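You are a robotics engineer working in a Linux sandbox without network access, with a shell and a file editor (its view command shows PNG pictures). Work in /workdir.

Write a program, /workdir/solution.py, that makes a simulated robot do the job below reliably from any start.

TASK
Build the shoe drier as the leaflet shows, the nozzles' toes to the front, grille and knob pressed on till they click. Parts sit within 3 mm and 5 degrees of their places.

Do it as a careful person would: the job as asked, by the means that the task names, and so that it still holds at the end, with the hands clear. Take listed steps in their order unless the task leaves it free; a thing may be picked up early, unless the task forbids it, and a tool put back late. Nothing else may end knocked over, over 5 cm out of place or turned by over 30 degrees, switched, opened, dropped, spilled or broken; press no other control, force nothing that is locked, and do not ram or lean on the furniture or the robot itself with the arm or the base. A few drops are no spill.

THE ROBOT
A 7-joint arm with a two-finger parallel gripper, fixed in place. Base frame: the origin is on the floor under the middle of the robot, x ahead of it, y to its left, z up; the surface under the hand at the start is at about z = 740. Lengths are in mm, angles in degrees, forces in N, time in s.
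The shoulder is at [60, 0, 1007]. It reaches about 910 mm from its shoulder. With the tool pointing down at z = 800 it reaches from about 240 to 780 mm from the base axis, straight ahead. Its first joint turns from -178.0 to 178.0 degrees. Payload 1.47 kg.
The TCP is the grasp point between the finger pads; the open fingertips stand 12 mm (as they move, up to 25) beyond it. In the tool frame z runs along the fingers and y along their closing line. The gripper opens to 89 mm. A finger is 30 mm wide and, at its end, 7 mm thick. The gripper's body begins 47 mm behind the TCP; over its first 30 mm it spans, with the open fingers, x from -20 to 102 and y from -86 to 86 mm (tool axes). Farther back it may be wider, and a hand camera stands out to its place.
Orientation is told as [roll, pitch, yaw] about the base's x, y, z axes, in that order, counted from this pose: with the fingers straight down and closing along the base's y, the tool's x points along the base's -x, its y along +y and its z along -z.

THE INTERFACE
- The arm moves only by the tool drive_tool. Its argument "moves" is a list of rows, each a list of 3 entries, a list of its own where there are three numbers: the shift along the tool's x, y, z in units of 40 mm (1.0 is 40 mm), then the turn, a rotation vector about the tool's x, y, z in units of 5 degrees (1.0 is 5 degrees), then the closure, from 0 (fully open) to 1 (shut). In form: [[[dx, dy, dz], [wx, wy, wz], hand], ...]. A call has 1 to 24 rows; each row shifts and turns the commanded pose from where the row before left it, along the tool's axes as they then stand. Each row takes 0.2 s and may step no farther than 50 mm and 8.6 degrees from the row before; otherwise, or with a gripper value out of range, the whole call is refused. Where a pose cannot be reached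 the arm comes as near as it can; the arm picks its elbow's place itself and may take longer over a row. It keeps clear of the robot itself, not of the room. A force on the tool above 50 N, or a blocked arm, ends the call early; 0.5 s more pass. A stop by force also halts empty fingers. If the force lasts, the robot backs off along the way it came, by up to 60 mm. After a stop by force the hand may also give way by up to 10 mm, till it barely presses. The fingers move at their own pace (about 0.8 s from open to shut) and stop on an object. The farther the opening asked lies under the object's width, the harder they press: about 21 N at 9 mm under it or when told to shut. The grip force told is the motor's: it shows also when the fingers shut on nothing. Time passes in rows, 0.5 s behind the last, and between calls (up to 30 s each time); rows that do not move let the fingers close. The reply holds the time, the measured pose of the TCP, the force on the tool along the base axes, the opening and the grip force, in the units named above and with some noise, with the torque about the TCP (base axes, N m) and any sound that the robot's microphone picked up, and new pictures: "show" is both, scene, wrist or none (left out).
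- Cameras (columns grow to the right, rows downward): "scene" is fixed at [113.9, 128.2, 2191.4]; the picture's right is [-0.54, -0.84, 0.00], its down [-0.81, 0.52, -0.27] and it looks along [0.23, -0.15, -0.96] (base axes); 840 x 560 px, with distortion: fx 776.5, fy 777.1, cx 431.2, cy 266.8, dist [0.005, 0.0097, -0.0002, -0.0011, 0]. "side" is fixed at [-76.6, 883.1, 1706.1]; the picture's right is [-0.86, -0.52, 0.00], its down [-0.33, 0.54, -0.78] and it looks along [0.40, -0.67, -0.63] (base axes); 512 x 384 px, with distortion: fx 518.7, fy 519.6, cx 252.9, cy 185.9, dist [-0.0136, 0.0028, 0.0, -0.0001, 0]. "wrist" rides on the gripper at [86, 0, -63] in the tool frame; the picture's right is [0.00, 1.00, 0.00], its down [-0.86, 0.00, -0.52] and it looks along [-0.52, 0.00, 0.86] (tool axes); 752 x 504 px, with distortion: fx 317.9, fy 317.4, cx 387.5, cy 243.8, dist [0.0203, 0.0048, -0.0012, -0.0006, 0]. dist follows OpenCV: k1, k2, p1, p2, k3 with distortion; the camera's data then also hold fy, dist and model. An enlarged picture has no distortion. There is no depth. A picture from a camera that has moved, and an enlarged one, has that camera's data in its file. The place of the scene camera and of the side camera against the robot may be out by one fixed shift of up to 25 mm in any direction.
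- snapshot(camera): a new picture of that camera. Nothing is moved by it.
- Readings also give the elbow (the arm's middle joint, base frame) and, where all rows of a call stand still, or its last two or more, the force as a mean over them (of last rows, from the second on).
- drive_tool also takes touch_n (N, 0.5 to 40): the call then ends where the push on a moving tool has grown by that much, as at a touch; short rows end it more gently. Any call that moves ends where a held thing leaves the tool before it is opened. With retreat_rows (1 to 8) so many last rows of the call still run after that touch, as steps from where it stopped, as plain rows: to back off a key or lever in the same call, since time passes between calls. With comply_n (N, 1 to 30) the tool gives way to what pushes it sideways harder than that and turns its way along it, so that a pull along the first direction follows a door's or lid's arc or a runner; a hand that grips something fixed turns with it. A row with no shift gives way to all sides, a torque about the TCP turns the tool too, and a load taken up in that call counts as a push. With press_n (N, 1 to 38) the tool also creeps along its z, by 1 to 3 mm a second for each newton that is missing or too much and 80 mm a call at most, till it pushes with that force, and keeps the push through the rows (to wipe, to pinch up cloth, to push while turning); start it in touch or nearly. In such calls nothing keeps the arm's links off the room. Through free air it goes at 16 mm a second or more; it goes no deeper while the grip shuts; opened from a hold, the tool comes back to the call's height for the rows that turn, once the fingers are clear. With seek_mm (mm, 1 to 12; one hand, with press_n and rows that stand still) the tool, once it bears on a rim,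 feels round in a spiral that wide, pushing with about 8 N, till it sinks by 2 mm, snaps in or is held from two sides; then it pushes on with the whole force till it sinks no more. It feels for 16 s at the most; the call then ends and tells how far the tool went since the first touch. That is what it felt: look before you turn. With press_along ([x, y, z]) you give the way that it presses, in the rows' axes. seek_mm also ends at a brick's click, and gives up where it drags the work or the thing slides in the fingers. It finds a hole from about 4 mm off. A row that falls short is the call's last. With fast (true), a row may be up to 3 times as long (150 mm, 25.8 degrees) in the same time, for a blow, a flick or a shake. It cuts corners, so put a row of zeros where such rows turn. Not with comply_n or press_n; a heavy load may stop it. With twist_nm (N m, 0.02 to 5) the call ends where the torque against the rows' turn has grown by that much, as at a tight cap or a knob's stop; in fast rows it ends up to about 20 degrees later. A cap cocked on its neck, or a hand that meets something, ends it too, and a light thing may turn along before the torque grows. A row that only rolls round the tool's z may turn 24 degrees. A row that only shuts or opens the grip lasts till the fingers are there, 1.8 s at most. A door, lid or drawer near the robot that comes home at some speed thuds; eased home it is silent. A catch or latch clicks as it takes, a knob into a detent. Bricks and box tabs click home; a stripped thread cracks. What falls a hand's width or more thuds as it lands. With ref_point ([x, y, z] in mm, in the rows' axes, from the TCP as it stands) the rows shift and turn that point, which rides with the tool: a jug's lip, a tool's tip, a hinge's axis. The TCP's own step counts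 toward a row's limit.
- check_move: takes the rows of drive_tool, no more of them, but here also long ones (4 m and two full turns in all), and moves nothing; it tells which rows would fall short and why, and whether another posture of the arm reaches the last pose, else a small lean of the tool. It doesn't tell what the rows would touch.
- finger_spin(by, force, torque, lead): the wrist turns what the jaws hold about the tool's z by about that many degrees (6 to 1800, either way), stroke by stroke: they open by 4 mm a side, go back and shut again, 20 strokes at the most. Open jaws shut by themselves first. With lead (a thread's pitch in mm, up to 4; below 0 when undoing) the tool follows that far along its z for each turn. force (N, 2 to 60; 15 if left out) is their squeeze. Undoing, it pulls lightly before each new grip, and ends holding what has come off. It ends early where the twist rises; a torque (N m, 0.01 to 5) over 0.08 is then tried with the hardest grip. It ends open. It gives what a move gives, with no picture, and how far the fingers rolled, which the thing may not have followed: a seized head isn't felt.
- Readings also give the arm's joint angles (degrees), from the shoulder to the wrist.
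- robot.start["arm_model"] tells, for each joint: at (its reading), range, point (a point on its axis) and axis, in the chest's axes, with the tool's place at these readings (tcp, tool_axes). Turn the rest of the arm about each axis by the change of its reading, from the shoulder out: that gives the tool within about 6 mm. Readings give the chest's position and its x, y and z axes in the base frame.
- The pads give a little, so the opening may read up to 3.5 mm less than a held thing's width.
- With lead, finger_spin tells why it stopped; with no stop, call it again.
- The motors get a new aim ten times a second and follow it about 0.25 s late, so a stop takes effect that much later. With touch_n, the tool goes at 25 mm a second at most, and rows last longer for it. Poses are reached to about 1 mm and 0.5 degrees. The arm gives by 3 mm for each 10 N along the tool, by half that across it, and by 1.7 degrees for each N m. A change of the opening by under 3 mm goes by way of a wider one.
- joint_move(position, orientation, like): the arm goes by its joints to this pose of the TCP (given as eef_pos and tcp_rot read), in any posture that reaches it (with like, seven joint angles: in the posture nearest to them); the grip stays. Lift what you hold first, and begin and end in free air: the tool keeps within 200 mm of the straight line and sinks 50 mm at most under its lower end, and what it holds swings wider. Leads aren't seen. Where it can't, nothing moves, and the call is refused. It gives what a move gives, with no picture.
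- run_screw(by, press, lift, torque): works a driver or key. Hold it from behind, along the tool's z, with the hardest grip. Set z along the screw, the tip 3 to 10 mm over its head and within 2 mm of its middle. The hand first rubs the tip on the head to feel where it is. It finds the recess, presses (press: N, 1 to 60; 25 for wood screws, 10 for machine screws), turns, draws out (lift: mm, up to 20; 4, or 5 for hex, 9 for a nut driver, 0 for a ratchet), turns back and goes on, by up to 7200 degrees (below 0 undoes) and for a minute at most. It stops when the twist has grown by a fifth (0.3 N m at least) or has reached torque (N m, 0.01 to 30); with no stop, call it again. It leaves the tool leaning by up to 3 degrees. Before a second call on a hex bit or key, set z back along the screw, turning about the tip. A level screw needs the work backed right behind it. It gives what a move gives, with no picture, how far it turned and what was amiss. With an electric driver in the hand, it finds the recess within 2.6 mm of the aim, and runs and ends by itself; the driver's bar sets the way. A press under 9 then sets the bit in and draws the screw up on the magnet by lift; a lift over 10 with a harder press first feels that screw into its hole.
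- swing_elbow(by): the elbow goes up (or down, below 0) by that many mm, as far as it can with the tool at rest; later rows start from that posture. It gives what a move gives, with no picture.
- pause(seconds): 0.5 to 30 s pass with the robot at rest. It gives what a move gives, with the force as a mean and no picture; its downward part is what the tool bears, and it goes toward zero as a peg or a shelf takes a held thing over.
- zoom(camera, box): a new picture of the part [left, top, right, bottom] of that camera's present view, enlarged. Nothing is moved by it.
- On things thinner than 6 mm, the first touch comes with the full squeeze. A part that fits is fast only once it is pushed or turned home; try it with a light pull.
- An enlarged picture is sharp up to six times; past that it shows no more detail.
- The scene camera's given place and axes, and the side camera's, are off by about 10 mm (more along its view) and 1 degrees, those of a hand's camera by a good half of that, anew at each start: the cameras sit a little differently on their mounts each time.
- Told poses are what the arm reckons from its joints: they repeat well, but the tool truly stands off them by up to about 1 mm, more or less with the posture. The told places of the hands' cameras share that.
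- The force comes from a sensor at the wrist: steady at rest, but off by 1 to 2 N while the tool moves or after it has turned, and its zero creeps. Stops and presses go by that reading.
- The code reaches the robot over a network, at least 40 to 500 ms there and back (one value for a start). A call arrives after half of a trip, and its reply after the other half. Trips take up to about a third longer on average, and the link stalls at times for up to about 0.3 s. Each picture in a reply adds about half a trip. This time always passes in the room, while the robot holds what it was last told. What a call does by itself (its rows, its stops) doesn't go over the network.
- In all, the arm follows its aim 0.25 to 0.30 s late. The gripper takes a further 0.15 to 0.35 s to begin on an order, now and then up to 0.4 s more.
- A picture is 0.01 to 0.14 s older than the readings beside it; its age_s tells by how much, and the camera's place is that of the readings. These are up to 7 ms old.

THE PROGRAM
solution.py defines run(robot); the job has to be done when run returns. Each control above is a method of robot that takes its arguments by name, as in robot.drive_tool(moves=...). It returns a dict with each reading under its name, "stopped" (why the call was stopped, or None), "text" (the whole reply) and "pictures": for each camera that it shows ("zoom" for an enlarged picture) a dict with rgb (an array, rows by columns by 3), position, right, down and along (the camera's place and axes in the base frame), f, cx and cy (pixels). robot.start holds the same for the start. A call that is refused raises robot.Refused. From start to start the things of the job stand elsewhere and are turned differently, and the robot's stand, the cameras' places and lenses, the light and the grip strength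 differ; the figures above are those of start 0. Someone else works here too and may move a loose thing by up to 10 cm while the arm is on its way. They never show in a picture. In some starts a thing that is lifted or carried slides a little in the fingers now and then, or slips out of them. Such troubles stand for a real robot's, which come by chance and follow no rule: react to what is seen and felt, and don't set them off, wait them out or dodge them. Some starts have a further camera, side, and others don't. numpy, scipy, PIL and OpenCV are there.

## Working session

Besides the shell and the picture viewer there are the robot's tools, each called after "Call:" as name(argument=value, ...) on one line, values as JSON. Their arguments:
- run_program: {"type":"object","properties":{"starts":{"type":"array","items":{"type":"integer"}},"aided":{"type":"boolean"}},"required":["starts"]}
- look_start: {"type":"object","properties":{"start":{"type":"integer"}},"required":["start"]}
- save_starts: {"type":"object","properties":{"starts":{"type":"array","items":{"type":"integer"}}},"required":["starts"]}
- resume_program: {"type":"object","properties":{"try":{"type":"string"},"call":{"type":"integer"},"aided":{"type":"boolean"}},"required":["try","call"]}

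Start 0 reads:
time: 0.0
eef_pos: [385.1, -69.2, 1074.3]
tcp_rot: [0.2, 0.0, 0.0]
force: [0.0, 0.0, 0.0]
torque: [0.0, 0.0, 0.0]
width: 88.9
gripper_force: 0.1
joint angles: [-33.1, -29.8, 15.8, 125.8, 7.9, 83.2, 159.7]
elbow: [-17.0, 66.8, 1286.0]
chest position: [-0.1, -0.1, 1007.1]
chest axes: [[1.0, 0.0004, 0.0], [-0.0004, 1.0, 0.0], [0.0, 0.0, 1.0]]
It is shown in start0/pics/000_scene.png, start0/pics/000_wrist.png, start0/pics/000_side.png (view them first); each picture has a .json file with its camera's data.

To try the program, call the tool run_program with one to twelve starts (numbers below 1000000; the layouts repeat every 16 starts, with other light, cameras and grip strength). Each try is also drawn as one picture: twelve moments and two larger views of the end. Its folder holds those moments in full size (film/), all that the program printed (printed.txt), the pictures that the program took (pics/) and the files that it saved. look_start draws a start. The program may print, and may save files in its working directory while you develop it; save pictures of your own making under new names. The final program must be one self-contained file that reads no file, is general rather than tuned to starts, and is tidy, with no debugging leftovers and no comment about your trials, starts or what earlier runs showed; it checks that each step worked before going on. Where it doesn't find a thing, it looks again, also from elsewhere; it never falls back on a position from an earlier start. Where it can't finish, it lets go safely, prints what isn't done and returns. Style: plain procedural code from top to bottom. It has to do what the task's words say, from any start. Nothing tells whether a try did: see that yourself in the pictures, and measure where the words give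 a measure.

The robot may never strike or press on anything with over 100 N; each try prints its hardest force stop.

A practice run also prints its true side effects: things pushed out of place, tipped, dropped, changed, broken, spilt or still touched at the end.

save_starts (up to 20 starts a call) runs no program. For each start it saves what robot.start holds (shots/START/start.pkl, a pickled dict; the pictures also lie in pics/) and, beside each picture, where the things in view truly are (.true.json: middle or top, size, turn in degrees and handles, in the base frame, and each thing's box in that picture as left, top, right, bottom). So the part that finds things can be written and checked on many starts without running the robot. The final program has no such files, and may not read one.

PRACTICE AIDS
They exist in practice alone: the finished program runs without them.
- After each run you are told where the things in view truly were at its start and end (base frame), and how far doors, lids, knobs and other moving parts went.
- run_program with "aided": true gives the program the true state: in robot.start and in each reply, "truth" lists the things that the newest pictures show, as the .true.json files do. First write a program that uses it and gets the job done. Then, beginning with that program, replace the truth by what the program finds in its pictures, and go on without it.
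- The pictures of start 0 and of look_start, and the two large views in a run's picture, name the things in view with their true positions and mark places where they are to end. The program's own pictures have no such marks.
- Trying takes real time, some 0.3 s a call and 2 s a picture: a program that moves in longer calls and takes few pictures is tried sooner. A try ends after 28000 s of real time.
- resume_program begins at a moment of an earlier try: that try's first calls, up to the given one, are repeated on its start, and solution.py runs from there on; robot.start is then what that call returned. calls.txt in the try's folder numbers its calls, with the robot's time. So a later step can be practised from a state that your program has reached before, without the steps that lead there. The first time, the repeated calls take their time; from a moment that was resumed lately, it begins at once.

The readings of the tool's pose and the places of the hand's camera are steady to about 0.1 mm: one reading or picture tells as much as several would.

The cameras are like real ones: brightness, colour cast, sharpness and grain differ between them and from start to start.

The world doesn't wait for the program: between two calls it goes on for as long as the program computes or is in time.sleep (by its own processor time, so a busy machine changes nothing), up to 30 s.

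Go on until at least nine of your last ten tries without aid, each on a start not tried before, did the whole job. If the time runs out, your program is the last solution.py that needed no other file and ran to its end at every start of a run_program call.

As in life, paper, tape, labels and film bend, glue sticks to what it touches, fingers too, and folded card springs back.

```bash
cd /workdir; ls -laR . | head -50; cat start0/pics/*.json; nproc; free -g; python3 -c "import cv2, scipy, numpy; print(cv2.__version__, scipy.__version__, numpy.__version__)"; pip list 2>/dev/null
```

```text
.:
total 16
drwxr-xr-x  4 agent agent 4096 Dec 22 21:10 .
drwxr-xr-x 22 root  root  4096 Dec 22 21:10 ..
drwxr-xr-x  2 agent agent 4096 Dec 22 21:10 pics
drwxr-xr-x  3 agent agent 4096 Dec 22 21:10 start0

./pics:
total 8
drwxr-xr-x 2 agent agent 4096 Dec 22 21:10 .
drwxr-xr-x 4 agent agent 4096 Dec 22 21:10 ..

./start0:
total 12
drwxr-xr-x 3 agent agent 4096 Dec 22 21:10 .
drwxr-xr-x 4 agent agent 4096 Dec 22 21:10 ..
drwxr-xr-x 2 agent agent 4096 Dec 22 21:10 pics

./start0/pics:
total 1392
drwxr-xr-x 2 agent agent   4096 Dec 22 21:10 .
drwxr-xr-x 3 agent agent   4096 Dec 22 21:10 ..
-rw-r--r-- 1 agent agent    274 Jan  1  1970 000_scene.json
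-rw-r--r-- 1 agent agent 616311 Jan  1  1970 000_scene.png
-rw-r--r-- 1 agent agent    272 Jan  1  1970 000_side.json
-rw-r--r-- 1 agent agent 293274 Jan  1  1970 000_side.png
-rw-r--r-- 1 agent agent    273 Jan  1  1970 000_wrist.json
-rw-r--r-- 1 agent agent 488338 Jan  1  1970 000_wrist.png
{"position": [113.9, 128.2, 2191.4], "right": [-0.5405, -0.8413, 0.0], "down": [-0.8092, 0.5199, -0.2739], "along": [0.2304, -0.148, -0.9618], "f": 776.5, "cx": 431.2, "cy": 266.8, "fy": 777.1, "dist": [0.005, 0.0097, -0.0002, -0.0011, 0], "model": "radial", "age_s": 0.033}{"position": [-76.6, 883.1, 1706.1], "right": [-0.8553, -0.5182, 0.0], "down": [-0.3254, 0.5371, -0.7782], "along": [0.4033, -0.6656, -0.628], "f": 518.7, "cx": 252.9, "cy": 185.9, "fy": 519.6, "dist": [-0.0136, 0.0028, 0.0, -0.0001, 0], "model": "radial", "age_s": 0.041}{"position": [299.6, -69.9, 1137.9], "right": [-0.0003, 1.0, 0.0018], "down": [0.8561, -0.0008, 0.5167], "along": [0.5167, 0.0017, -0.8561], "f": 317.9, "cx": 387.5, "cy": 243.8, "fy": 317.4, "dist": [0.0203, 0.0048, -0.0012, -0.0006, 0], "model": "radial", "age_s": 0.033}2
               total        used        free      shared  buff/cache   available
Mem:               3           0           3           0           0           3
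Swap:              0           0           0
4.12.0 1.16.1 2.3.5
```

View /workdir/start0/pics/000_scene.png

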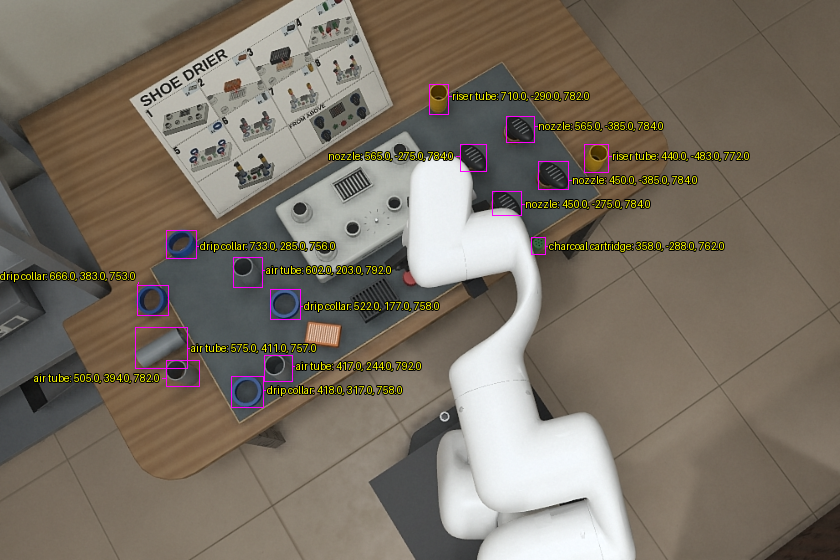

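View /workdir/start0/pics/000_wrist.png

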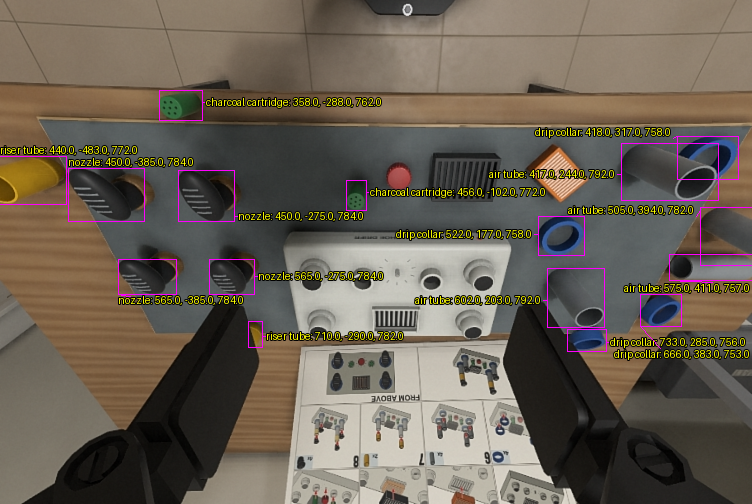

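View /workdir/start0/pics/000_side.png

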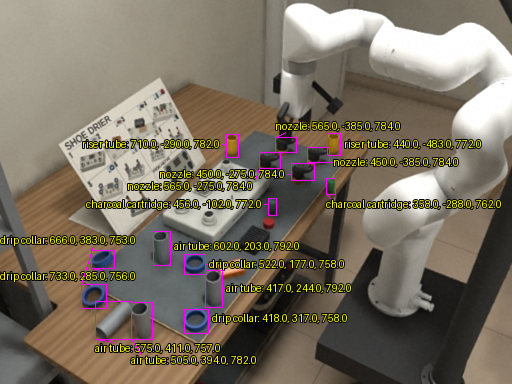

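Call:
save_starts(starts=[0,1,2,3,4,5,6,7,8,9,10,11,12,13,14,15])

```text
shots/0: start.pkl, pics/000_scene.true.json, pics/000_wrist.true.json, pics/000_side.true.json
shots/1: start.pkl, pics/000_scene.true.json, pics/000_wrist.true.json, pics/000_side.true.json
shots/2: start.pkl, pics/000_scene.true.json, pics/000_wrist.true.json, pics/000_side.true.json
shots/3: start.pkl, pics/000_scene.true.json, pics/000_wrist.true.json, pics/000_side.true.json
shots/4: start.pkl, pics/000_scene.true.json, pics/000_wrist.true.json, pics/000_side.true.json
shots/5: start.pkl, pics/000_scene.true.json, pics/000_wrist.true.json, pics/000_side.true.json
shots/6: start.pkl, pics/000_scene.true.json, pics/000_wrist.true.json, pics/000_side.true.json
shots/7: start.pkl, pics/000_scene.true.json, pics/000_wrist.true.json, pics/000_side.true.json
shots/8: start.pkl, pics/000_scene.true.json, pics/000_wrist.true.json, pics/000_side.true.json
shots/9: start.pkl, pics/000_scene.true.json, pics/000_wrist.true.json, pics/000_side.true.json
shots/10: start.pkl, pics/000_scene.true.json, pics/000_wrist.true.json, pics/000_side.true.json
shots/11: start.pkl, pics/000_scene.true.json, pics/000_wrist.true.json, pics/000_side.true.json
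shots/12: start.pkl, pics/000_scene.true.json, pics/000_wrist.true.json, pics/000_side.true.json
shots/13: start.pkl, pics/000_scene.true.json, pics/000_wrist.true.json, pics/000_side.true.json
shots/14: start.pkl, pics/000_scene.true.json, pics/000_wrist.true.json, pics/000_side.true.json
shots/15: start.pkl, pics/000_scene.true.json, pics/000_wrist.true.json, pics/000_side.true.json
```

```bash
cd /workdir; cat > solution.py <<'EOF'
def run(robot):
    print(robot.start.keys())
    print(robot.start['text'])
    print(robot.start['arm_model'])
    for t in robot.start.get('truth', []): print(t)
    robot.zoom(camera='scene', box=[110,0,410,225])
    for b in ([130,60,270,160],[200,20,340,120],[270,0,400,90],[160,110,300,210],[230,70,370,170]):
        robot.zoom(camera='scene', box=b)
    robot.zoom(camera='wrist', box=[270,220,520,345])
    robot.zoom(camera='wrist', box=[280,340,560,504])
EOF
```

```text
(no output)
```

Call:
run_program(starts=[0], aided=true)

```text
start 0: the program ran to its end; ended at 1 s after 8 calls; force stops 0; side effects: none; picture: runs/002_start0/film.png
truly, at the start (base frame, mm): drip collar middle [733.0, 285.0, 756.0], turned 9.0 degrees; air tube middle [575.0, 411.0, 757.0], turned -1.0 degrees; nozzle middle [450.0, -275.0, 784.0], turned -90.0 degrees; drip collar middle [418.0, 317.0, 758.0], turned -79.0 degrees; air tube middle [505.0, 394.0, 782.0], turned -96.0 degrees; nozzle middle [450.0, -385.0, 784.0], turned -90.0 degrees; drip collar middle [666.0, 383.0, 753.0], turned -148.0 degrees; air tube middle [602.0, 203.0, 792.0], turned 100.0 degrees; riser tube middle [710.0, -290.0, 782.0], turned -137.0 degrees; nozzle middle [565.0, -275.0, 784.0], turned -90.0 degrees; drip collar middle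 [522.0, 177.0, 758.0], turned -14.0 degrees; air tube middle [417.0, 244.0, 792.0], turned 149.0 degrees; riser tube middle [440.0, -483.0, 772.0], turned 128.0 degrees; nozzle middle [565.0, -385.0, 784.0], turned -90.0 degrees; charcoal cartridge middle [358.0, -288.0, 762.0], turned -28.0 degrees; charcoal cartridge middle [456.0, -102.0, 772.0], turned 51.0 degrees
truly, at the end (base frame, mm): drip collar middle [733.0, 285.0, 756.0], turned 9.0 degrees; air tube middle [575.0, 411.0, 757.0], turned -1.0 degrees; nozzle middle [450.0, -275.0, 784.0], turned -90.0 degrees; drip collar middle [418.0, 317.0, 758.0], turned -79.0 degrees; air tube middle [505.0, 394.0, 782.0], turned -96.0 degrees; nozzle middle [450.0, -385.0, 784.0], turned -90.0 degrees; drip collar middle [666.0, 383.0, 753.0], turned -148.0 degrees; air tube middle [602.0, 203.0, 792.0], turned 100.0 degrees; riser tube middle [710.0, -290.0, 782.0], turned -137.0 degrees; nozzle middle [565.0, -275.0, 784.0], turned -90.0 degrees; drip collar middle [522.0, 177.0, 758.0], turned -14.0 degrees; air tube middle [417.0, 244.0, 792.0], turned 149.0 degrees; riser tube middle [440.0, -483.0, 772.0], turned 128.0 degrees; nozzle middle [565.0, -385.0, 784.0], turned -90.0 degrees; charcoal cartridge middle [358.0, -288.0, 762.0], turned -28.0 degrees; charcoal cartridge middle [456.0, -102.0, 772.0], turned 51.0 degrees
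935, -0.1349], [0.9312, -0.344, -0.1205], [0.3468, 0.9379, 0.0023], [-0.0004, 0.0027, -1.0]], 'slides': [False, False, False, False, False, False, False], 'tcp': [385.2, -69.4, 67.5], 'tool_axes': [[-1.0, 0.0005, 0.0004], [0.0005, 1.0, 0.0027], [-0.0004, 0.0027, -1.0]]}
{'name': 'drip collar', 'centre': [733.0, 285.0, 756.0], 'size': [54.0, 54.0, 16.0], 'yaw': 9.0, 'tilt': 19, 'foot_top_z': [739.0, 774.0]}
{'name': 'air tube', 'centre': [575.0, 411.0, 757.0], 'size': [36.0, 36.0, 85.0], 'yaw': -1.0, 'tilt': 90, 'foot_top_z': [732.0, 783.0]}
{'name': 'nozzle', 'centre': [450.0, -275.0, 784.0], 'size': [38.0, 68.0, 67.0], 'yaw': -90.0, 'tilt': 0, 'foot_top_z': [751.0, 818.0]}
{'name': 'drip collar', 'centre': [418.0, 317.0, 758.0], 'size': [54.0, 54.0, 16.0], 'yaw': -79.0, 'tilt': 0, 'foot_top_z': [750.0, 766.0]}
{'name': 'air tube', 'centre': [505.0, 394.0, 782.0], 'size': [36.0, 36.0, 85.0], 'yaw': -96.0, 'tilt': 0, 'foot_top_z': [740.0, 825.0]}
{'name': 'nozzle', 'centre': [450.0, -385.0, 784.0], 'size': [38.0, 68.0, 67.0], 'yaw': -90.0, 'tilt': 0, 'foot_top_z': [751.0, 818.0]}
{'name': 'drip collar', 'centre': [666.0, 383.0, 753.0], 'size': [54.0, 54.0, 16.0], 'yaw': -148.0, 'tilt': 12, 'foot_top_z': [738.0, 769.0]}
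{'name': 'air tube', 'centre': [602.0, 203.0, 792.0], 'size': [36.0, 36.0, 85.0], 'yaw': 100.0, 'tilt': 0, 'foot_top_z': [750.0, 835.0]}
{'name': 'riser tube', 'centre': [710.0, -290.0, 782.0], 'size': [36.0, 36.0, 65.0], 'yaw': -137.0, 'tilt': 0, 'foot_top_z': [750.0, 815.0]}
{'name': 'nozzle', 'centre': [565.0, -275.0, 784.0], 'size': [38.0, 68.0, 67.0], 'yaw': -90.0, 'tilt': 0, 'foot_top_z': [751.0, 818.0]}
{'name': 'drip collar', 'centre': [522.0, 177.0, 758.0], 'size': [54.0, 54.0, 16.0], 'yaw': -14.0, 'tilt': 0, 'foot_top_z': [750.0, 766.0]}
{'name': 'air tube', 'centre': [417.0, 244.0, 792.0], 'size': [36.0, 36.0, 85.0], 'yaw': 149.0, 'tilt': 0, 'foot_top_z': [750.0, 835.0]}
{'name': 'riser tube', 'centre': [440.0, -483.0, 772.0], 'size': [36.0, 36.0, 65.0], 'yaw': 128.0, 'tilt': 0, 'foot_top_z': [740.0, 805.0]}
{'name': 'nozzle', 'centre': [565.0, -385.0, 784.0], 'size': [38.0, 68.0, 67.0], 'yaw': -90.0, 'tilt': 0, 'foot_top_z': [751.0, 818.0]}
{'name': 'charcoal cartridge', 'centre': [358.0, -288.0, 762.0], 'size': [22.0, 22.0, 44.0], 'yaw': -28.0, 'tilt': 0, 'foot_top_z': [740.0, 784.0]}
{'name': 'charcoal cartridge', 'centre': [456.0, -102.0, 772.0], 'size': [22.0, 22.0, 44.0], 'yaw': 51.0, 'tilt': 0, 'foot_top_z': [750.0, 794.0]}
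```

```bash
cd /workdir; ls -R runs/002_start0; head -c 3000 runs/002_start0/printed.txt; cat runs/002_start0/calls.txt; cat shots/0/pics/000_scene.true.json; ls shots/0/pics
```

```text
runs/002_start0:
calls.txt
film
film.png
pics
printed.txt
solution.py

runs/002_start0/film:
00_0s.png
01_0s.png
02_0s.png
03_0s.png
04_0s.png
05_0s.png
06_1s.png
07_1s.png
08_1s.png
09_1s.png
10_1s.png
11_1s.png

runs/002_start0/pics:
000_scene.json
000_scene.png
000_side.json
000_side.png
000_wrist.json
000_wrist.png
001_zoom.json
001_zoom.png
002_zoom.json
002_zoom.png
003_zoom.json
003_zoom.png
004_zoom.json
004_zoom.png
005_zoom.json
005_zoom.png
006_zoom.json
006_zoom.png
007_zoom.json
007_zoom.png
008_zoom.json
008_zoom.png
dict_keys(['stopped', 'text', 'time', 'eef_pos', 'tcp_rot', 'force', 'torque', 'width', 'gripper_force', 'joint angles', 'elbow', 'chest position', 'chest axes', 'truth', 'pictures', 'arm_model'])
time: 0.0
eef_pos: [385.1, -69.2, 1074.3]
tcp_rot: [0.2, 0.0, 0.0]
force: [0.0, 0.0, 0.0]
torque: [0.0, 0.0, 0.0]
width: 88.9
gripper_force: 0.1
joint angles: [-33.1, -29.8, 15.8, 125.8, 7.9, 83.2, 159.7]
elbow: [-17.0, 66.8, 1286.0]
chest position: [-0.1, -0.1, 1007.1]
chest axes: [[1.0, 0.0004, 0.0], [-0.0004, 1.0, 0.0], [0.0, 0.0, 1.0]]
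{'at': [-33.11, -29.75, 15.78, 125.8, 7.95, 83.15, 159.74], 'range': [[-175.0, 175.0], [-116.0, 118.0], [-175.0, 175.0], [-3.0, 181.0], [-175.0, 175.0], [-95.0, 178.0], [-175.0, 175.0]], 'point': [[60.0, 0.0, 0.0], [60.0, 0.0, 0.0], [-61.8, 79.4, 254.4], [-17.3, 67.4, 279.4], [314.0, -43.7, 314.4], [314.0, -43.7, 314.4], [385.3, -69.8, 217.3]], 'axis': [[0.0, 0.0, 1.0], [0.5463, 0.8376, 0.0], [-0.4157, 0.2711, 0.8682], [0.328, 0.935, -0.1349], [0.9312, -0.344, -0.1205], [0.3468, 0.9379, 0.0023], [-0.0004, 0.0027, -1.0]], 'slides': [False, False, False, False, False, False, False], 'tcp': [385.2, -69.4, 67.5], 'tool_axes': [[-1.0, 0.0005, 0.0004], [0.0005, 1.0, 0.0027], [-0.0004, 0.0027, -1.0]]}
{'name': 'drip collar', 'centre': [733.0, 285.0, 756.0], 'size': [54.0, 54.0, 16.0], 'yaw': 9.0, 'tilt': 19, 'foot_top_z': [739.0, 774.0]}
{'name': 'air tube', 'centre': [575.0, 411.0, 757.0], 'size': [36.0, 36.0, 85.0], 'yaw': -1.0, 'tilt': 90, 'foot_top_z': [732.0, 783.0]}
{'name': 'nozzle', 'centre': [450.0, -275.0, 784.0], 'size': [38.0, 68.0, 67.0], 'yaw': -90.0, 'tilt': 0, 'foot_top_z': [751.0, 818.0]}
{'name': 'drip collar', 'centre': [418.0, 317.0, 758.0], 'size': [54.0, 54.0, 16.0], 'yaw': -79.0, 'tilt': 0, 'foot_top_z': [750.0, 766.0]}
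{'name': 'air tube', 'centre': [505.0, 394.0, 782.0], 'size': [36.0, 36.0, 85.0], 'yaw': -96.0, 'tilt': 0, 'foot_top_z': [740.0, 825.0]}
{'name': 'nozzle', 'centre': [450.0, -385.0, 784.0], 'size': [38.0, 68.0, 67.0], 'yaw': -90.0, 'tilt': 0, 'foot_top_z': [751.0, 818.0]}
{'name': 'drip collar', 'centre': [666.0, 383.0, 753.0], 'size': [54.0, 54.0, 16.0], 'yaw': -148.0, 'tilt': 12, 'foot_top_z': [738.0, 769.0]}
{'name': 'air tube', 'centre': [602.0, 203.0, 792.0], 'size': [36.0, 36.0, 85.0], 'yaw': 100.0, 'tilt': 0, 'foot_top_z': [750.0, 835.0]}
{'name': 'riser tube', 'centre': [710.0, -290.0, 782.0], 'size': [36.0, 36.0, 65.0], 'yaw': -137.0, 'tilt': 0, 'foot_top_z': [750.0, 815.0]}
{'name': 'nozzle', 'centre': [565.0, -275.0, 784.0], 'size': [38.0, 68.0, 67.0], 'yaw': -90.0, 'tilt': 0, 'foot_top_z': [751.0, 818.0]}
{'name': 'drip collar', 'centre': [522.0, 177.0, 758.0], 'size': [54.0, 54.0, 16.0], 'yaw': -14.0, 'tilt': 0, 'foot_top_z': [750.0, 766.0]}
{'name': 'air tube', 'centre': [417.0, 244.0, 792.0], 'size': [36.0, 36.0, 85.0], 'yaw': 149.0, 'tilt': 0, 'foot_top_z': [750.0, 835.0]}
{'name': 'riser tube', 'centre': [440.0, -483.0, 772.0], 'size': [36.0, 36.0, 65.0], 'yaw': 128.0, 1 0.1 s zoom
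2 0.2 s zoom
3 0.4 s zoom
4 0.5 s zoom
5 0.7 s zoom
6 0.8 s zoom
7 1.0 s zoom
8 1.1 s zoom
{"time_s": 0.0, "things": [{"name": "drip collar", "centre": [733.0, 285.0, 756.0], "size": [54.0, 54.0, 16.0], "yaw": 9.0, "tilt": 19, "foot_top_z": [739.0, 774.0], "box": [166, 230, 196, 258]}, {"name": "air tube", "centre": [575.0, 411.0, 757.0], "size": [36.0, 36.0, 85.0], "yaw": -1.0, "tilt": 90, "foot_top_z": [732.0, 783.0], "box": [135, 327, 187, 368]}, {"name": "nozzle", "centre": [450.0, -275.0, 784.0], "size": [38.0, 68.0, 67.0], "yaw": -90.0, "tilt": 0, "foot_top_z": [751.0, 818.0], "box": [492, 191, 521, 215]}, {"name": "drip collar", "centre": [418.0, 317.0, 758.0], "size": [54.0, 54.0, 16.0], "yaw": -79.0, "tilt": 0, "foot_top_z": [750.0, 766.0], "box": [231, 376, 263, 407]}, {"name": "air tube", "centre": [505.0, 394.0, 782.0], "size": [36.0, 36.0, 85.0], "yaw": -96.0, "tilt": 0, "foot_top_z": [740.0, 825.0], "box": [166, 360, 199, 386]}, {"name": "nozzle", "centre": [450.0, -385.0, 784.0], "size": [38.0, 68.0, 67.0], "yaw": -90.0, "tilt": 0, "foot_top_z": [751.0, 818.0], "box": [538, 161, 568, 189]}, {"name": "drip collar", "centre": [666.0, 383.0, 753.0], "size": [54.0, 54.0, 16.0], "yaw": -148.0, "tilt": 12, "foot_top_z": [738.0, 769.0], "box": [137, 285, 168, 315]}, {"name": "air tube", "centre": [602.0, 203.0, 792.0], "size": [36.0, 36.0, 85.0], "yaw": 100.0, "tilt": 0, "foot_top_z": [750.0, 835.0], "box": [233, 257, 262, 287]}, {"name": "riser tube", "centre": [710.0, -290.0, 782.0], "size": [36.0, 36.0, 65.0], "yaw": -137.0, "tilt": 0, "foot_top_z": [750.0, 815.0], "box": [429, 84, 448, 114]}, {"name": "nozzle", "centre": [565.0, -275.0, 784.0], "size": [38.0, 68.0, 67.0], "yaw": -90.0, "tilt": 0, "foot_top_z": [751.0, 818.0], "box": [460, 144, 486, 171]}, {"name":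 "drip collar", "centre": [522.0, 177.0, 758.0], "size": [54.0, 54.0, 16.0], "yaw": -14.0, "tilt": 0, "foot_top_z": [750.0, 766.0], "box": [270, 289, 300, 319]}, {"name": "air tube", "centre": [417.0, 244.0, 792.0], "size": [36.0, 36.0, 85.0], "yaw": 149.0, "tilt": 0, "foot_top_z": [750.0, 835.0], "box": [264, 355, 292, 381]}, {"name": "riser tube", "centre": [440.0, -483.0, 772.0], "size": [36.0, 36.0, 65.0], "yaw": 128.0, "tilt": 0, "foot_top_z": [740.0, 805.0], "box": [584, 144, 608, 172]}, {"name": "nozzle", "centre": [565.0, -385.0, 784.0], "size": [38.0, 68.0, 67.0], "yaw": -90.0, "tilt": 0, "foot_top_z": [751.0, 818.0], "box": [506, 116, 534, 142]}, {"name": "charcoal cartridge", "centre": [358.0, -288.0, 762.0], "size": [22.0, 22.0, 44.0], "yaw": -28.0, "tilt": 0, "foot_top_z": [740.0, 784.0], "box": [531, 237, 545, 254]}, {"name": "charcoal cartridge", "centre": [456.0, -102.0, 772.0], "size": [22.0, 22.0, 44.0], "yaw": 51.0, "tilt": 0, "foot_top_z": [750.0, 794.0]}]}000_scene.json
000_scene.png
000_scene.true.json
000_side.json
000_side.png
000_side.true.json
000_wrist.json
000_wrist.png
000_wrist.true.json
```

View /workdir/runs/002_start0/pics/001_zoom.png

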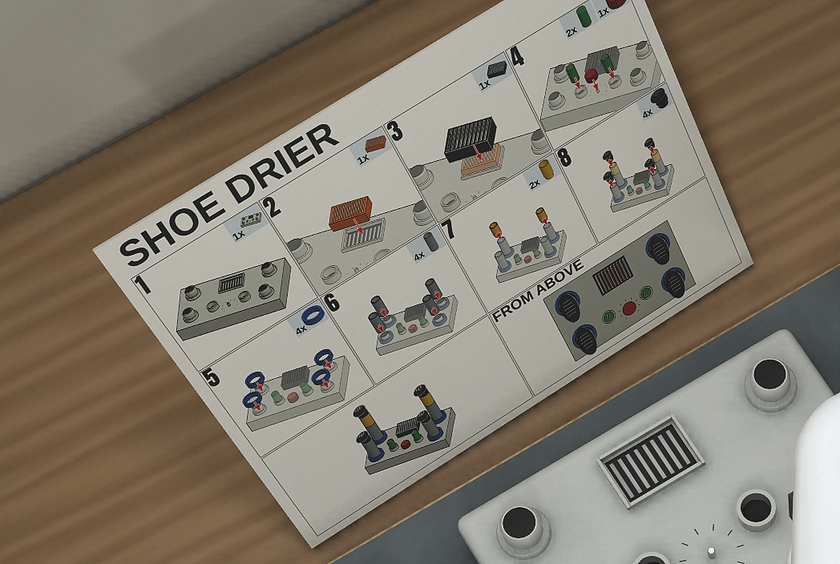

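View /workdir/runs/002_start0/pics/007_zoom.png

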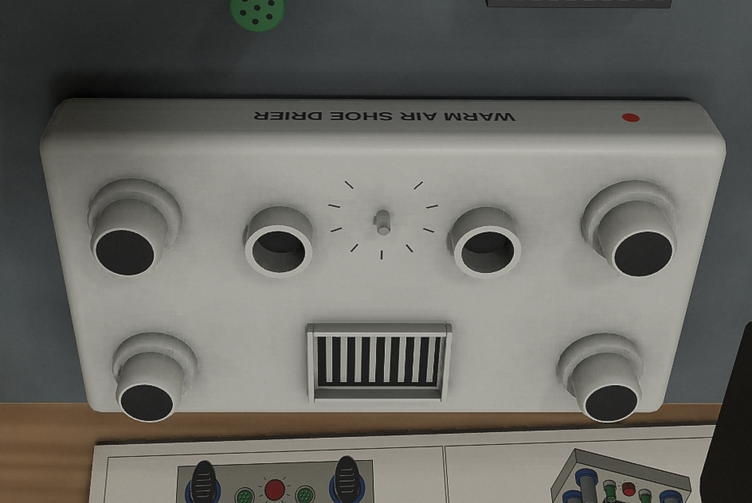

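```bash
cd /workdir; mkdir -p dev v; cat > dev/mont.py <<'EOF'
import sys, cv2, numpy as np
def mont(files, out, cols=2, scale=1.0):
    ims=[cv2.imread(f) if isinstance(f,str) else f for f in files]
    h=max(i.shape[0] for i in ims); w=max(i.shape[1] for i in ims)
    rows=(len(ims)+cols-1)//cols
    M=np.zeros((rows*h,cols*w,3),np.uint8)
    for k,i in enumerate(ims):
        M[(k//cols)*h:(k//cols)*h+i.shape[0],(k%cols)*w:(k%cols)*w+i.shape[1]]=i
    if scale!=1: M=cv2.resize(M,None,fx=scale,fy=scale,interpolation=cv2.INTER_AREA)
    cv2.imwrite(out,M)
if __name__=='__main__':
    mont(sys.argv[4:],sys.argv[1],int(sys.argv[2]),float(sys.argv[3]))
EOF
python3 dev/mont.py v/a.png 2 1 shots/{1,2,3,4}/pics/000_scene.png
python3 dev/mont.py v/b.png 3 0.75 shots/{5,6,7,8,9,10,11,12,13,14,15}/pics/000_scene.png
python3 - <<'EOF'
import json,pickle,glob
for s in range(16):
    d=pickle.load(open(f'shots/{s}/start.pkl','rb'))
    th={}
    for f in glob.glob(f'shots/{s}/pics/*.true.json'):
        for t in json.load(open(f))['things']:
            th[(t['name'],tuple(t['centre']))]=t
    print(s,d['eef_pos'],d['tcp_rot'],d['chest position'],list(d['pictures']))
    print('   ','; '.join(f"{k[0].split()[0]} {[int(x) for x in k[1]]}"+(f" y{t['yaw']:.0f}" if 'nozz' in k[0] else '')+(f" T{t['tilt']}" if t['tilt'] else '') for k,t in sorted(th.items())))
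EOF
```

```text
0 [385.1, -69.2, 1074.3] [0.2, 0.0, 0.0] [-0.1, -0.1, 1007.1] ['scene', 'wrist', 'side']
    air [417, 244, 792]; air [505, 394, 782]; air [575, 411, 757] T90; air [602, 203, 792]; charcoal [358, -288, 762]; charcoal [456, -102, 772]; drip [418, 317, 758]; drip [522, 177, 758]; drip [666, 383, 753] T12; drip [733, 285, 756] T19; nozzle [450, -385, 784] y-90; nozzle [450, -275, 784] y-90; nozzle [565, -385, 784] y-90; nozzle [565, -275, 784] y-90; riser [440, -483, 772]; riser [710, -290, 782]
1 [249.9, 297.3, 1017.2] [0.0, 0.0, 0.0] [0.1, -0.0, 1007.2] ['scene', 'wrist', 'side']
    air [313, 371, 792]; air [345, 531, 782]; air [406, 433, 792]; air [587, 504, 792]; charcoal [281, -134, 772]; charcoal [285, -175, 772]; drip [298, 443, 758]; drip [430, 537, 748]; drip [572, 434, 758]; drip [646, 396, 754] T13; nozzle [350, -235, 784] y-90; nozzle [350, -125, 784] y-90; nozzle [465, -235, 784] y-90; nozzle [465, -125, 784] y-90; riser [463, -326, 772]; riser [589, -105, 782]
2 [442.6, -135.1, 1015.9] [0.0, -0.1, 0.0] [0.1, 0.0, 1007.1] ['scene', 'wrist', 'side']
    air [429, 359, 792]; air [552, 296, 792]; air [655, 296, 792]; air [735, 315, 792]; charcoal [454, 0, 772]; charcoal [769, 89, 772]; drip [474, 485, 758]; drip [553, 392, 758]; drip [622, 550, 748]; drip [725, 480, 758]; nozzle [479, -113, 783] y152; nozzle [500, -235, 784] y-90; nozzle [572, -143, 769] y153 T92; nozzle [615, -235, 784] y-90; riser [458, -303, 782]; riser [722, -149, 782]
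3 [391.6, -9.4, 1096.5] [0.0, 0.0, 0.0] [0.1, -0.0, 1006.9] ['scene', 'wrist', 'side']
    air [372, 506, 782]; air [469, 497, 782]; air [610, 243, 792]; air [627, 382, 792]; charcoal [336, 151, 772]; charcoal [532, -224, 772]; drip [329, 401, 758]; drip [363, 319, 758]; drip [420, 421, 758]; drip [589, 500, 748]; nozzle [386, -269, 783] y117; nozzle [400, -175, 784] y-90; nozzle [515, -285, 784] y-90; nozzle [515, -175, 784] y-90; riser [388, -430, 758] T90; riser [612, -192, 782]
4 [219.1, 362.8, 1066.1] [0.0, 0.0, 0.0] [0.0, -0.0, 1007.1] ['scene', 'wrist', 'side']
    air [112, 415, 792]; air [197, 766, 758] T90; air [292, 639, 792]; air [308, 511, 792]; charcoal [410, 139, 772]; charcoal [457, 158, 772]; drip [-18, 494, 755] T15; drip [41, 443, 758]; drip [59, 611, 748]; drip [204, 518, 758]; nozzle [477, 88, 784] y-45; nozzle [555, 11, 784] y-45; nozzle [559, 170, 784] y-45; nozzle [636, 92, 784] y-45; riser [609, -32, 782]; riser [619, 216, 782]
5 [363.3, 315.8, 1095.2] [0.0, 0.0, 0.0] [0.0, -0.0, 1007.2] ['scene', 'wrist', 'side']
    air [513, 254, 792]; air [524, 348, 792]; air [534, 140, 792]; air [607, 297, 792]; charcoal [285, 136, 772]; charcoal [540, -413, 772]; drip [336, 234, 758]; drip [338, 409, 748]; drip [431, 364, 757] T21; drip [436, 196, 758]; nozzle [350, -385, 784] y-90; nozzle [350, -275, 784] y-90; nozzle [465, -385, 784] y-90; nozzle [465, -275, 784] y-90; riser [575, -309, 782]; riser [644, -376, 772]
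6 [423.7, 305.7, 1071.3] [0.0, 0.0, 0.0] [-0.1, -0.0, 1006.8] ['scene', 'wrist', 'side']
    air [378, 506, 782]; air [571, 273, 792]; air [620, 485, 782]; air [651, 254, 792]; charcoal [346, -109, 772]; charcoal [433, -54, 772]; drip [328, 421, 758]; drip [485, 447, 758]; drip [520, 353, 758]; drip [644, 343, 758]; nozzle [387, -282, 784] y67 T2; nozzle [400, -175, 784] y-90; nozzle [515, -285, 784] y-90; nozzle [515, -175, 784] y-90; riser [425, -352, 782]; riser [478, -426, 758] T90
7 [428.6, -291.2, 1090.7] [0.0, 0.0, -0.1] [0.0, 0.0, 1007.1] ['scene', 'wrist', 'side']
    air [476, 246, 792]; air [568, 482, 782]; air [633, 349, 792]; air [662, 486, 782]; charcoal [444, 49, 772]; charcoal [614, 267, 772]; drip [454, 503, 748]; drip [565, 410, 758]; drip [730, 421, 758]; drip [744, 266, 758]; nozzle [485, -276, 784] y124 T2; nozzle [500, -175, 784] y-90; nozzle [615, -285, 784] y-90; nozzle [615, -175, 784] y-90; riser [609, -343, 782]; riser [839, -294, 758] T90
8 [373.0, -273.5, 1069.8] [0.0, 0.0, 0.0] [-0.0, -0.0, 1006.9] ['scene', 'wrist', 'side']
    air [470, 414, 792]; air [634, 251, 792]; air [652, 375, 792]; air [657, 305, 792]; charcoal [338, -235, 772]; charcoal [429, -118, 772]; drip [370, 381, 758]; drip [397, 494, 748]; drip [499, 499, 748]; drip [612, 492, 748]; nozzle [400, -285, 784] y-90; nozzle [400, -175, 784] y-90; nozzle [515, -285, 784] y-90; nozzle [515, -175, 784] y-90; riser [516, -341, 782]; riser [624, -272, 782]
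9 [415.5, -202.9, 1052.6] [0.0, 0.0, 0.0] [-0.2, 0.1, 1006.8] ['scene', 'wrist', 'side']
    air [408, 428, 782]; air [591, 271, 792]; air [616, 390, 792]; air [632, 192, 792]; charcoal [521, 186, 772]; charcoal [633, -267, 772]; drip [377, 272, 758]; drip [377, 360, 758]; drip [498, 261, 758]; drip [673, 266, 758]; nozzle [400, -335, 784] y-90; nozzle [400, -225, 784] y-90; nozzle [515, -335, 784] y-90; nozzle [515, -225, 784] y-90; riser [519, -408, 782]; riser [587, -212, 782]
10 [357.0, 17.2, 1106.1] [0.0, 0.0, 0.0] [-0.1, 0.0, 1007.1] ['scene', 'wrist', 'side']
    air [330, -7, 792]; air [379, 373, 792]; air [629, 186, 792]; air [720, 246, 782]; charcoal [309, -88, 762]; charcoal [442, -275, 772]; drip [339, 282, 758]; drip [401, 444, 748]; drip [545, 254, 758]; drip [642, 318, 758]; nozzle [400, -335, 784] y-90; nozzle [400, -225, 784] y-90; nozzle [515, -335, 784] y-90; nozzle [515, -225, 784] y-90; riser [460, -475, 758] T90; riser [670, -383, 782]
11 [385.6, 129.5, 1009.0] [0.0, 0.0, 0.0] [-0.1, -0.1, 1007.0] ['scene', 'wrist', 'side']
    air [359, 530, 757] T90; air [438, 344, 792]; air [545, 522, 758] T90; air [554, 339, 792]; charcoal [315, -18, 762]; charcoal [711, -201, 762]; drip [351, 241, 758]; drip [353, 384, 758]; drip [448, 487, 748]; drip [623, 390, 758]; nozzle [400, -285, 784] y-90; nozzle [400, -175, 784] y-90; nozzle [498, -180, 783] y129; nozzle [515, -285, 784] y-90; riser [399, -100, 782]; riser [660, -334, 782]
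12 [448.8, 83.4, 1093.8] [0.0, 0.0, 0.0] [0.1, -0.0, 1007.1] ['scene', 'wrist', 'side']
    air [583, 425, 792]; air [636, 274, 792]; air [652, 445, 792]; air [666, 360, 792]; charcoal [341, -112, 772]; charcoal [399, -20, 772]; drip [351, 269, 758]; drip [368, 430, 758]; drip [465, 290, 758]; drip [512, 496, 748]; nozzle [400, -285, 784] y-90; nozzle [400, -175, 784] y-90; nozzle [515, -285, 784] y-90; nozzle [515, -175, 784] y-90; riser [539, -354, 782]; riser [745, -265, 758] T90
13 [380.8, 92.2, 1096.8] [0.0, 0.0, 0.0] [0.2, 0.1, 1006.9] ['scene', 'wrist', 'side']
    air [420, 509, 782]; air [467, 439, 792]; air [547, 258, 792]; air [610, 428, 792]; charcoal [315, -206, 762]; charcoal [458, -221, 772]; drip [340, 422, 758]; drip [377, 322, 758]; drip [472, 355, 758]; drip [683, 359, 756] T19; nozzle [400, -285, 784] y-90; nozzle [400, -175, 784] y-90; nozzle [515, -285, 784] y-90; nozzle [515, -175, 784] y-90; riser [410, -68, 782]; riser [512, -357, 782]
14 [400.4, 353.0, 1094.6] [0.0, 0.0, 0.0] [-0.1, 0.0, 1006.9] ['scene', 'wrist', 'side']
    air [328, 102, 792]; air [521, 405, 757] T90; air [525, 224, 792]; air [628, 221, 792]; charcoal [430, -332, 772]; charcoal [443, 151, 772]; drip [322, 240, 757] T21; drip [393, 365, 757] T20; drip [607, 148, 758]; drip [643, 332, 758]; nozzle [400, -385, 784] y-90; nozzle [400, -275, 784] y-90; nozzle [515, -385, 784] y-90; nozzle [515, -275, 784] y-90; riser [641, -423, 782]; riser [707, -350, 772]
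15 [455.0, -134.7, 1107.7] [0.1, 0.0, -0.1] [0.0, -0.1, 1007.0] ['scene', 'wrist', 'side']
    air [461, 338, 792]; air [555, 307, 792]; air [633, 307, 792]; air [716, 510, 757] T90; charcoal [383, -291, 772]; charcoal [407, -129, 772]; drip [432, 444, 758]; drip [526, 415, 758]; drip [624, 376, 758]; drip [745, 321, 754] T13; nozzle [450, -285, 784] y-90; nozzle [450, -175, 784] y-90; nozzle [565, -285, 784] y-90; nozzle [565, -175, 784] y-90; riser [703, -264, 782]; riser [707, -197, 782]
```

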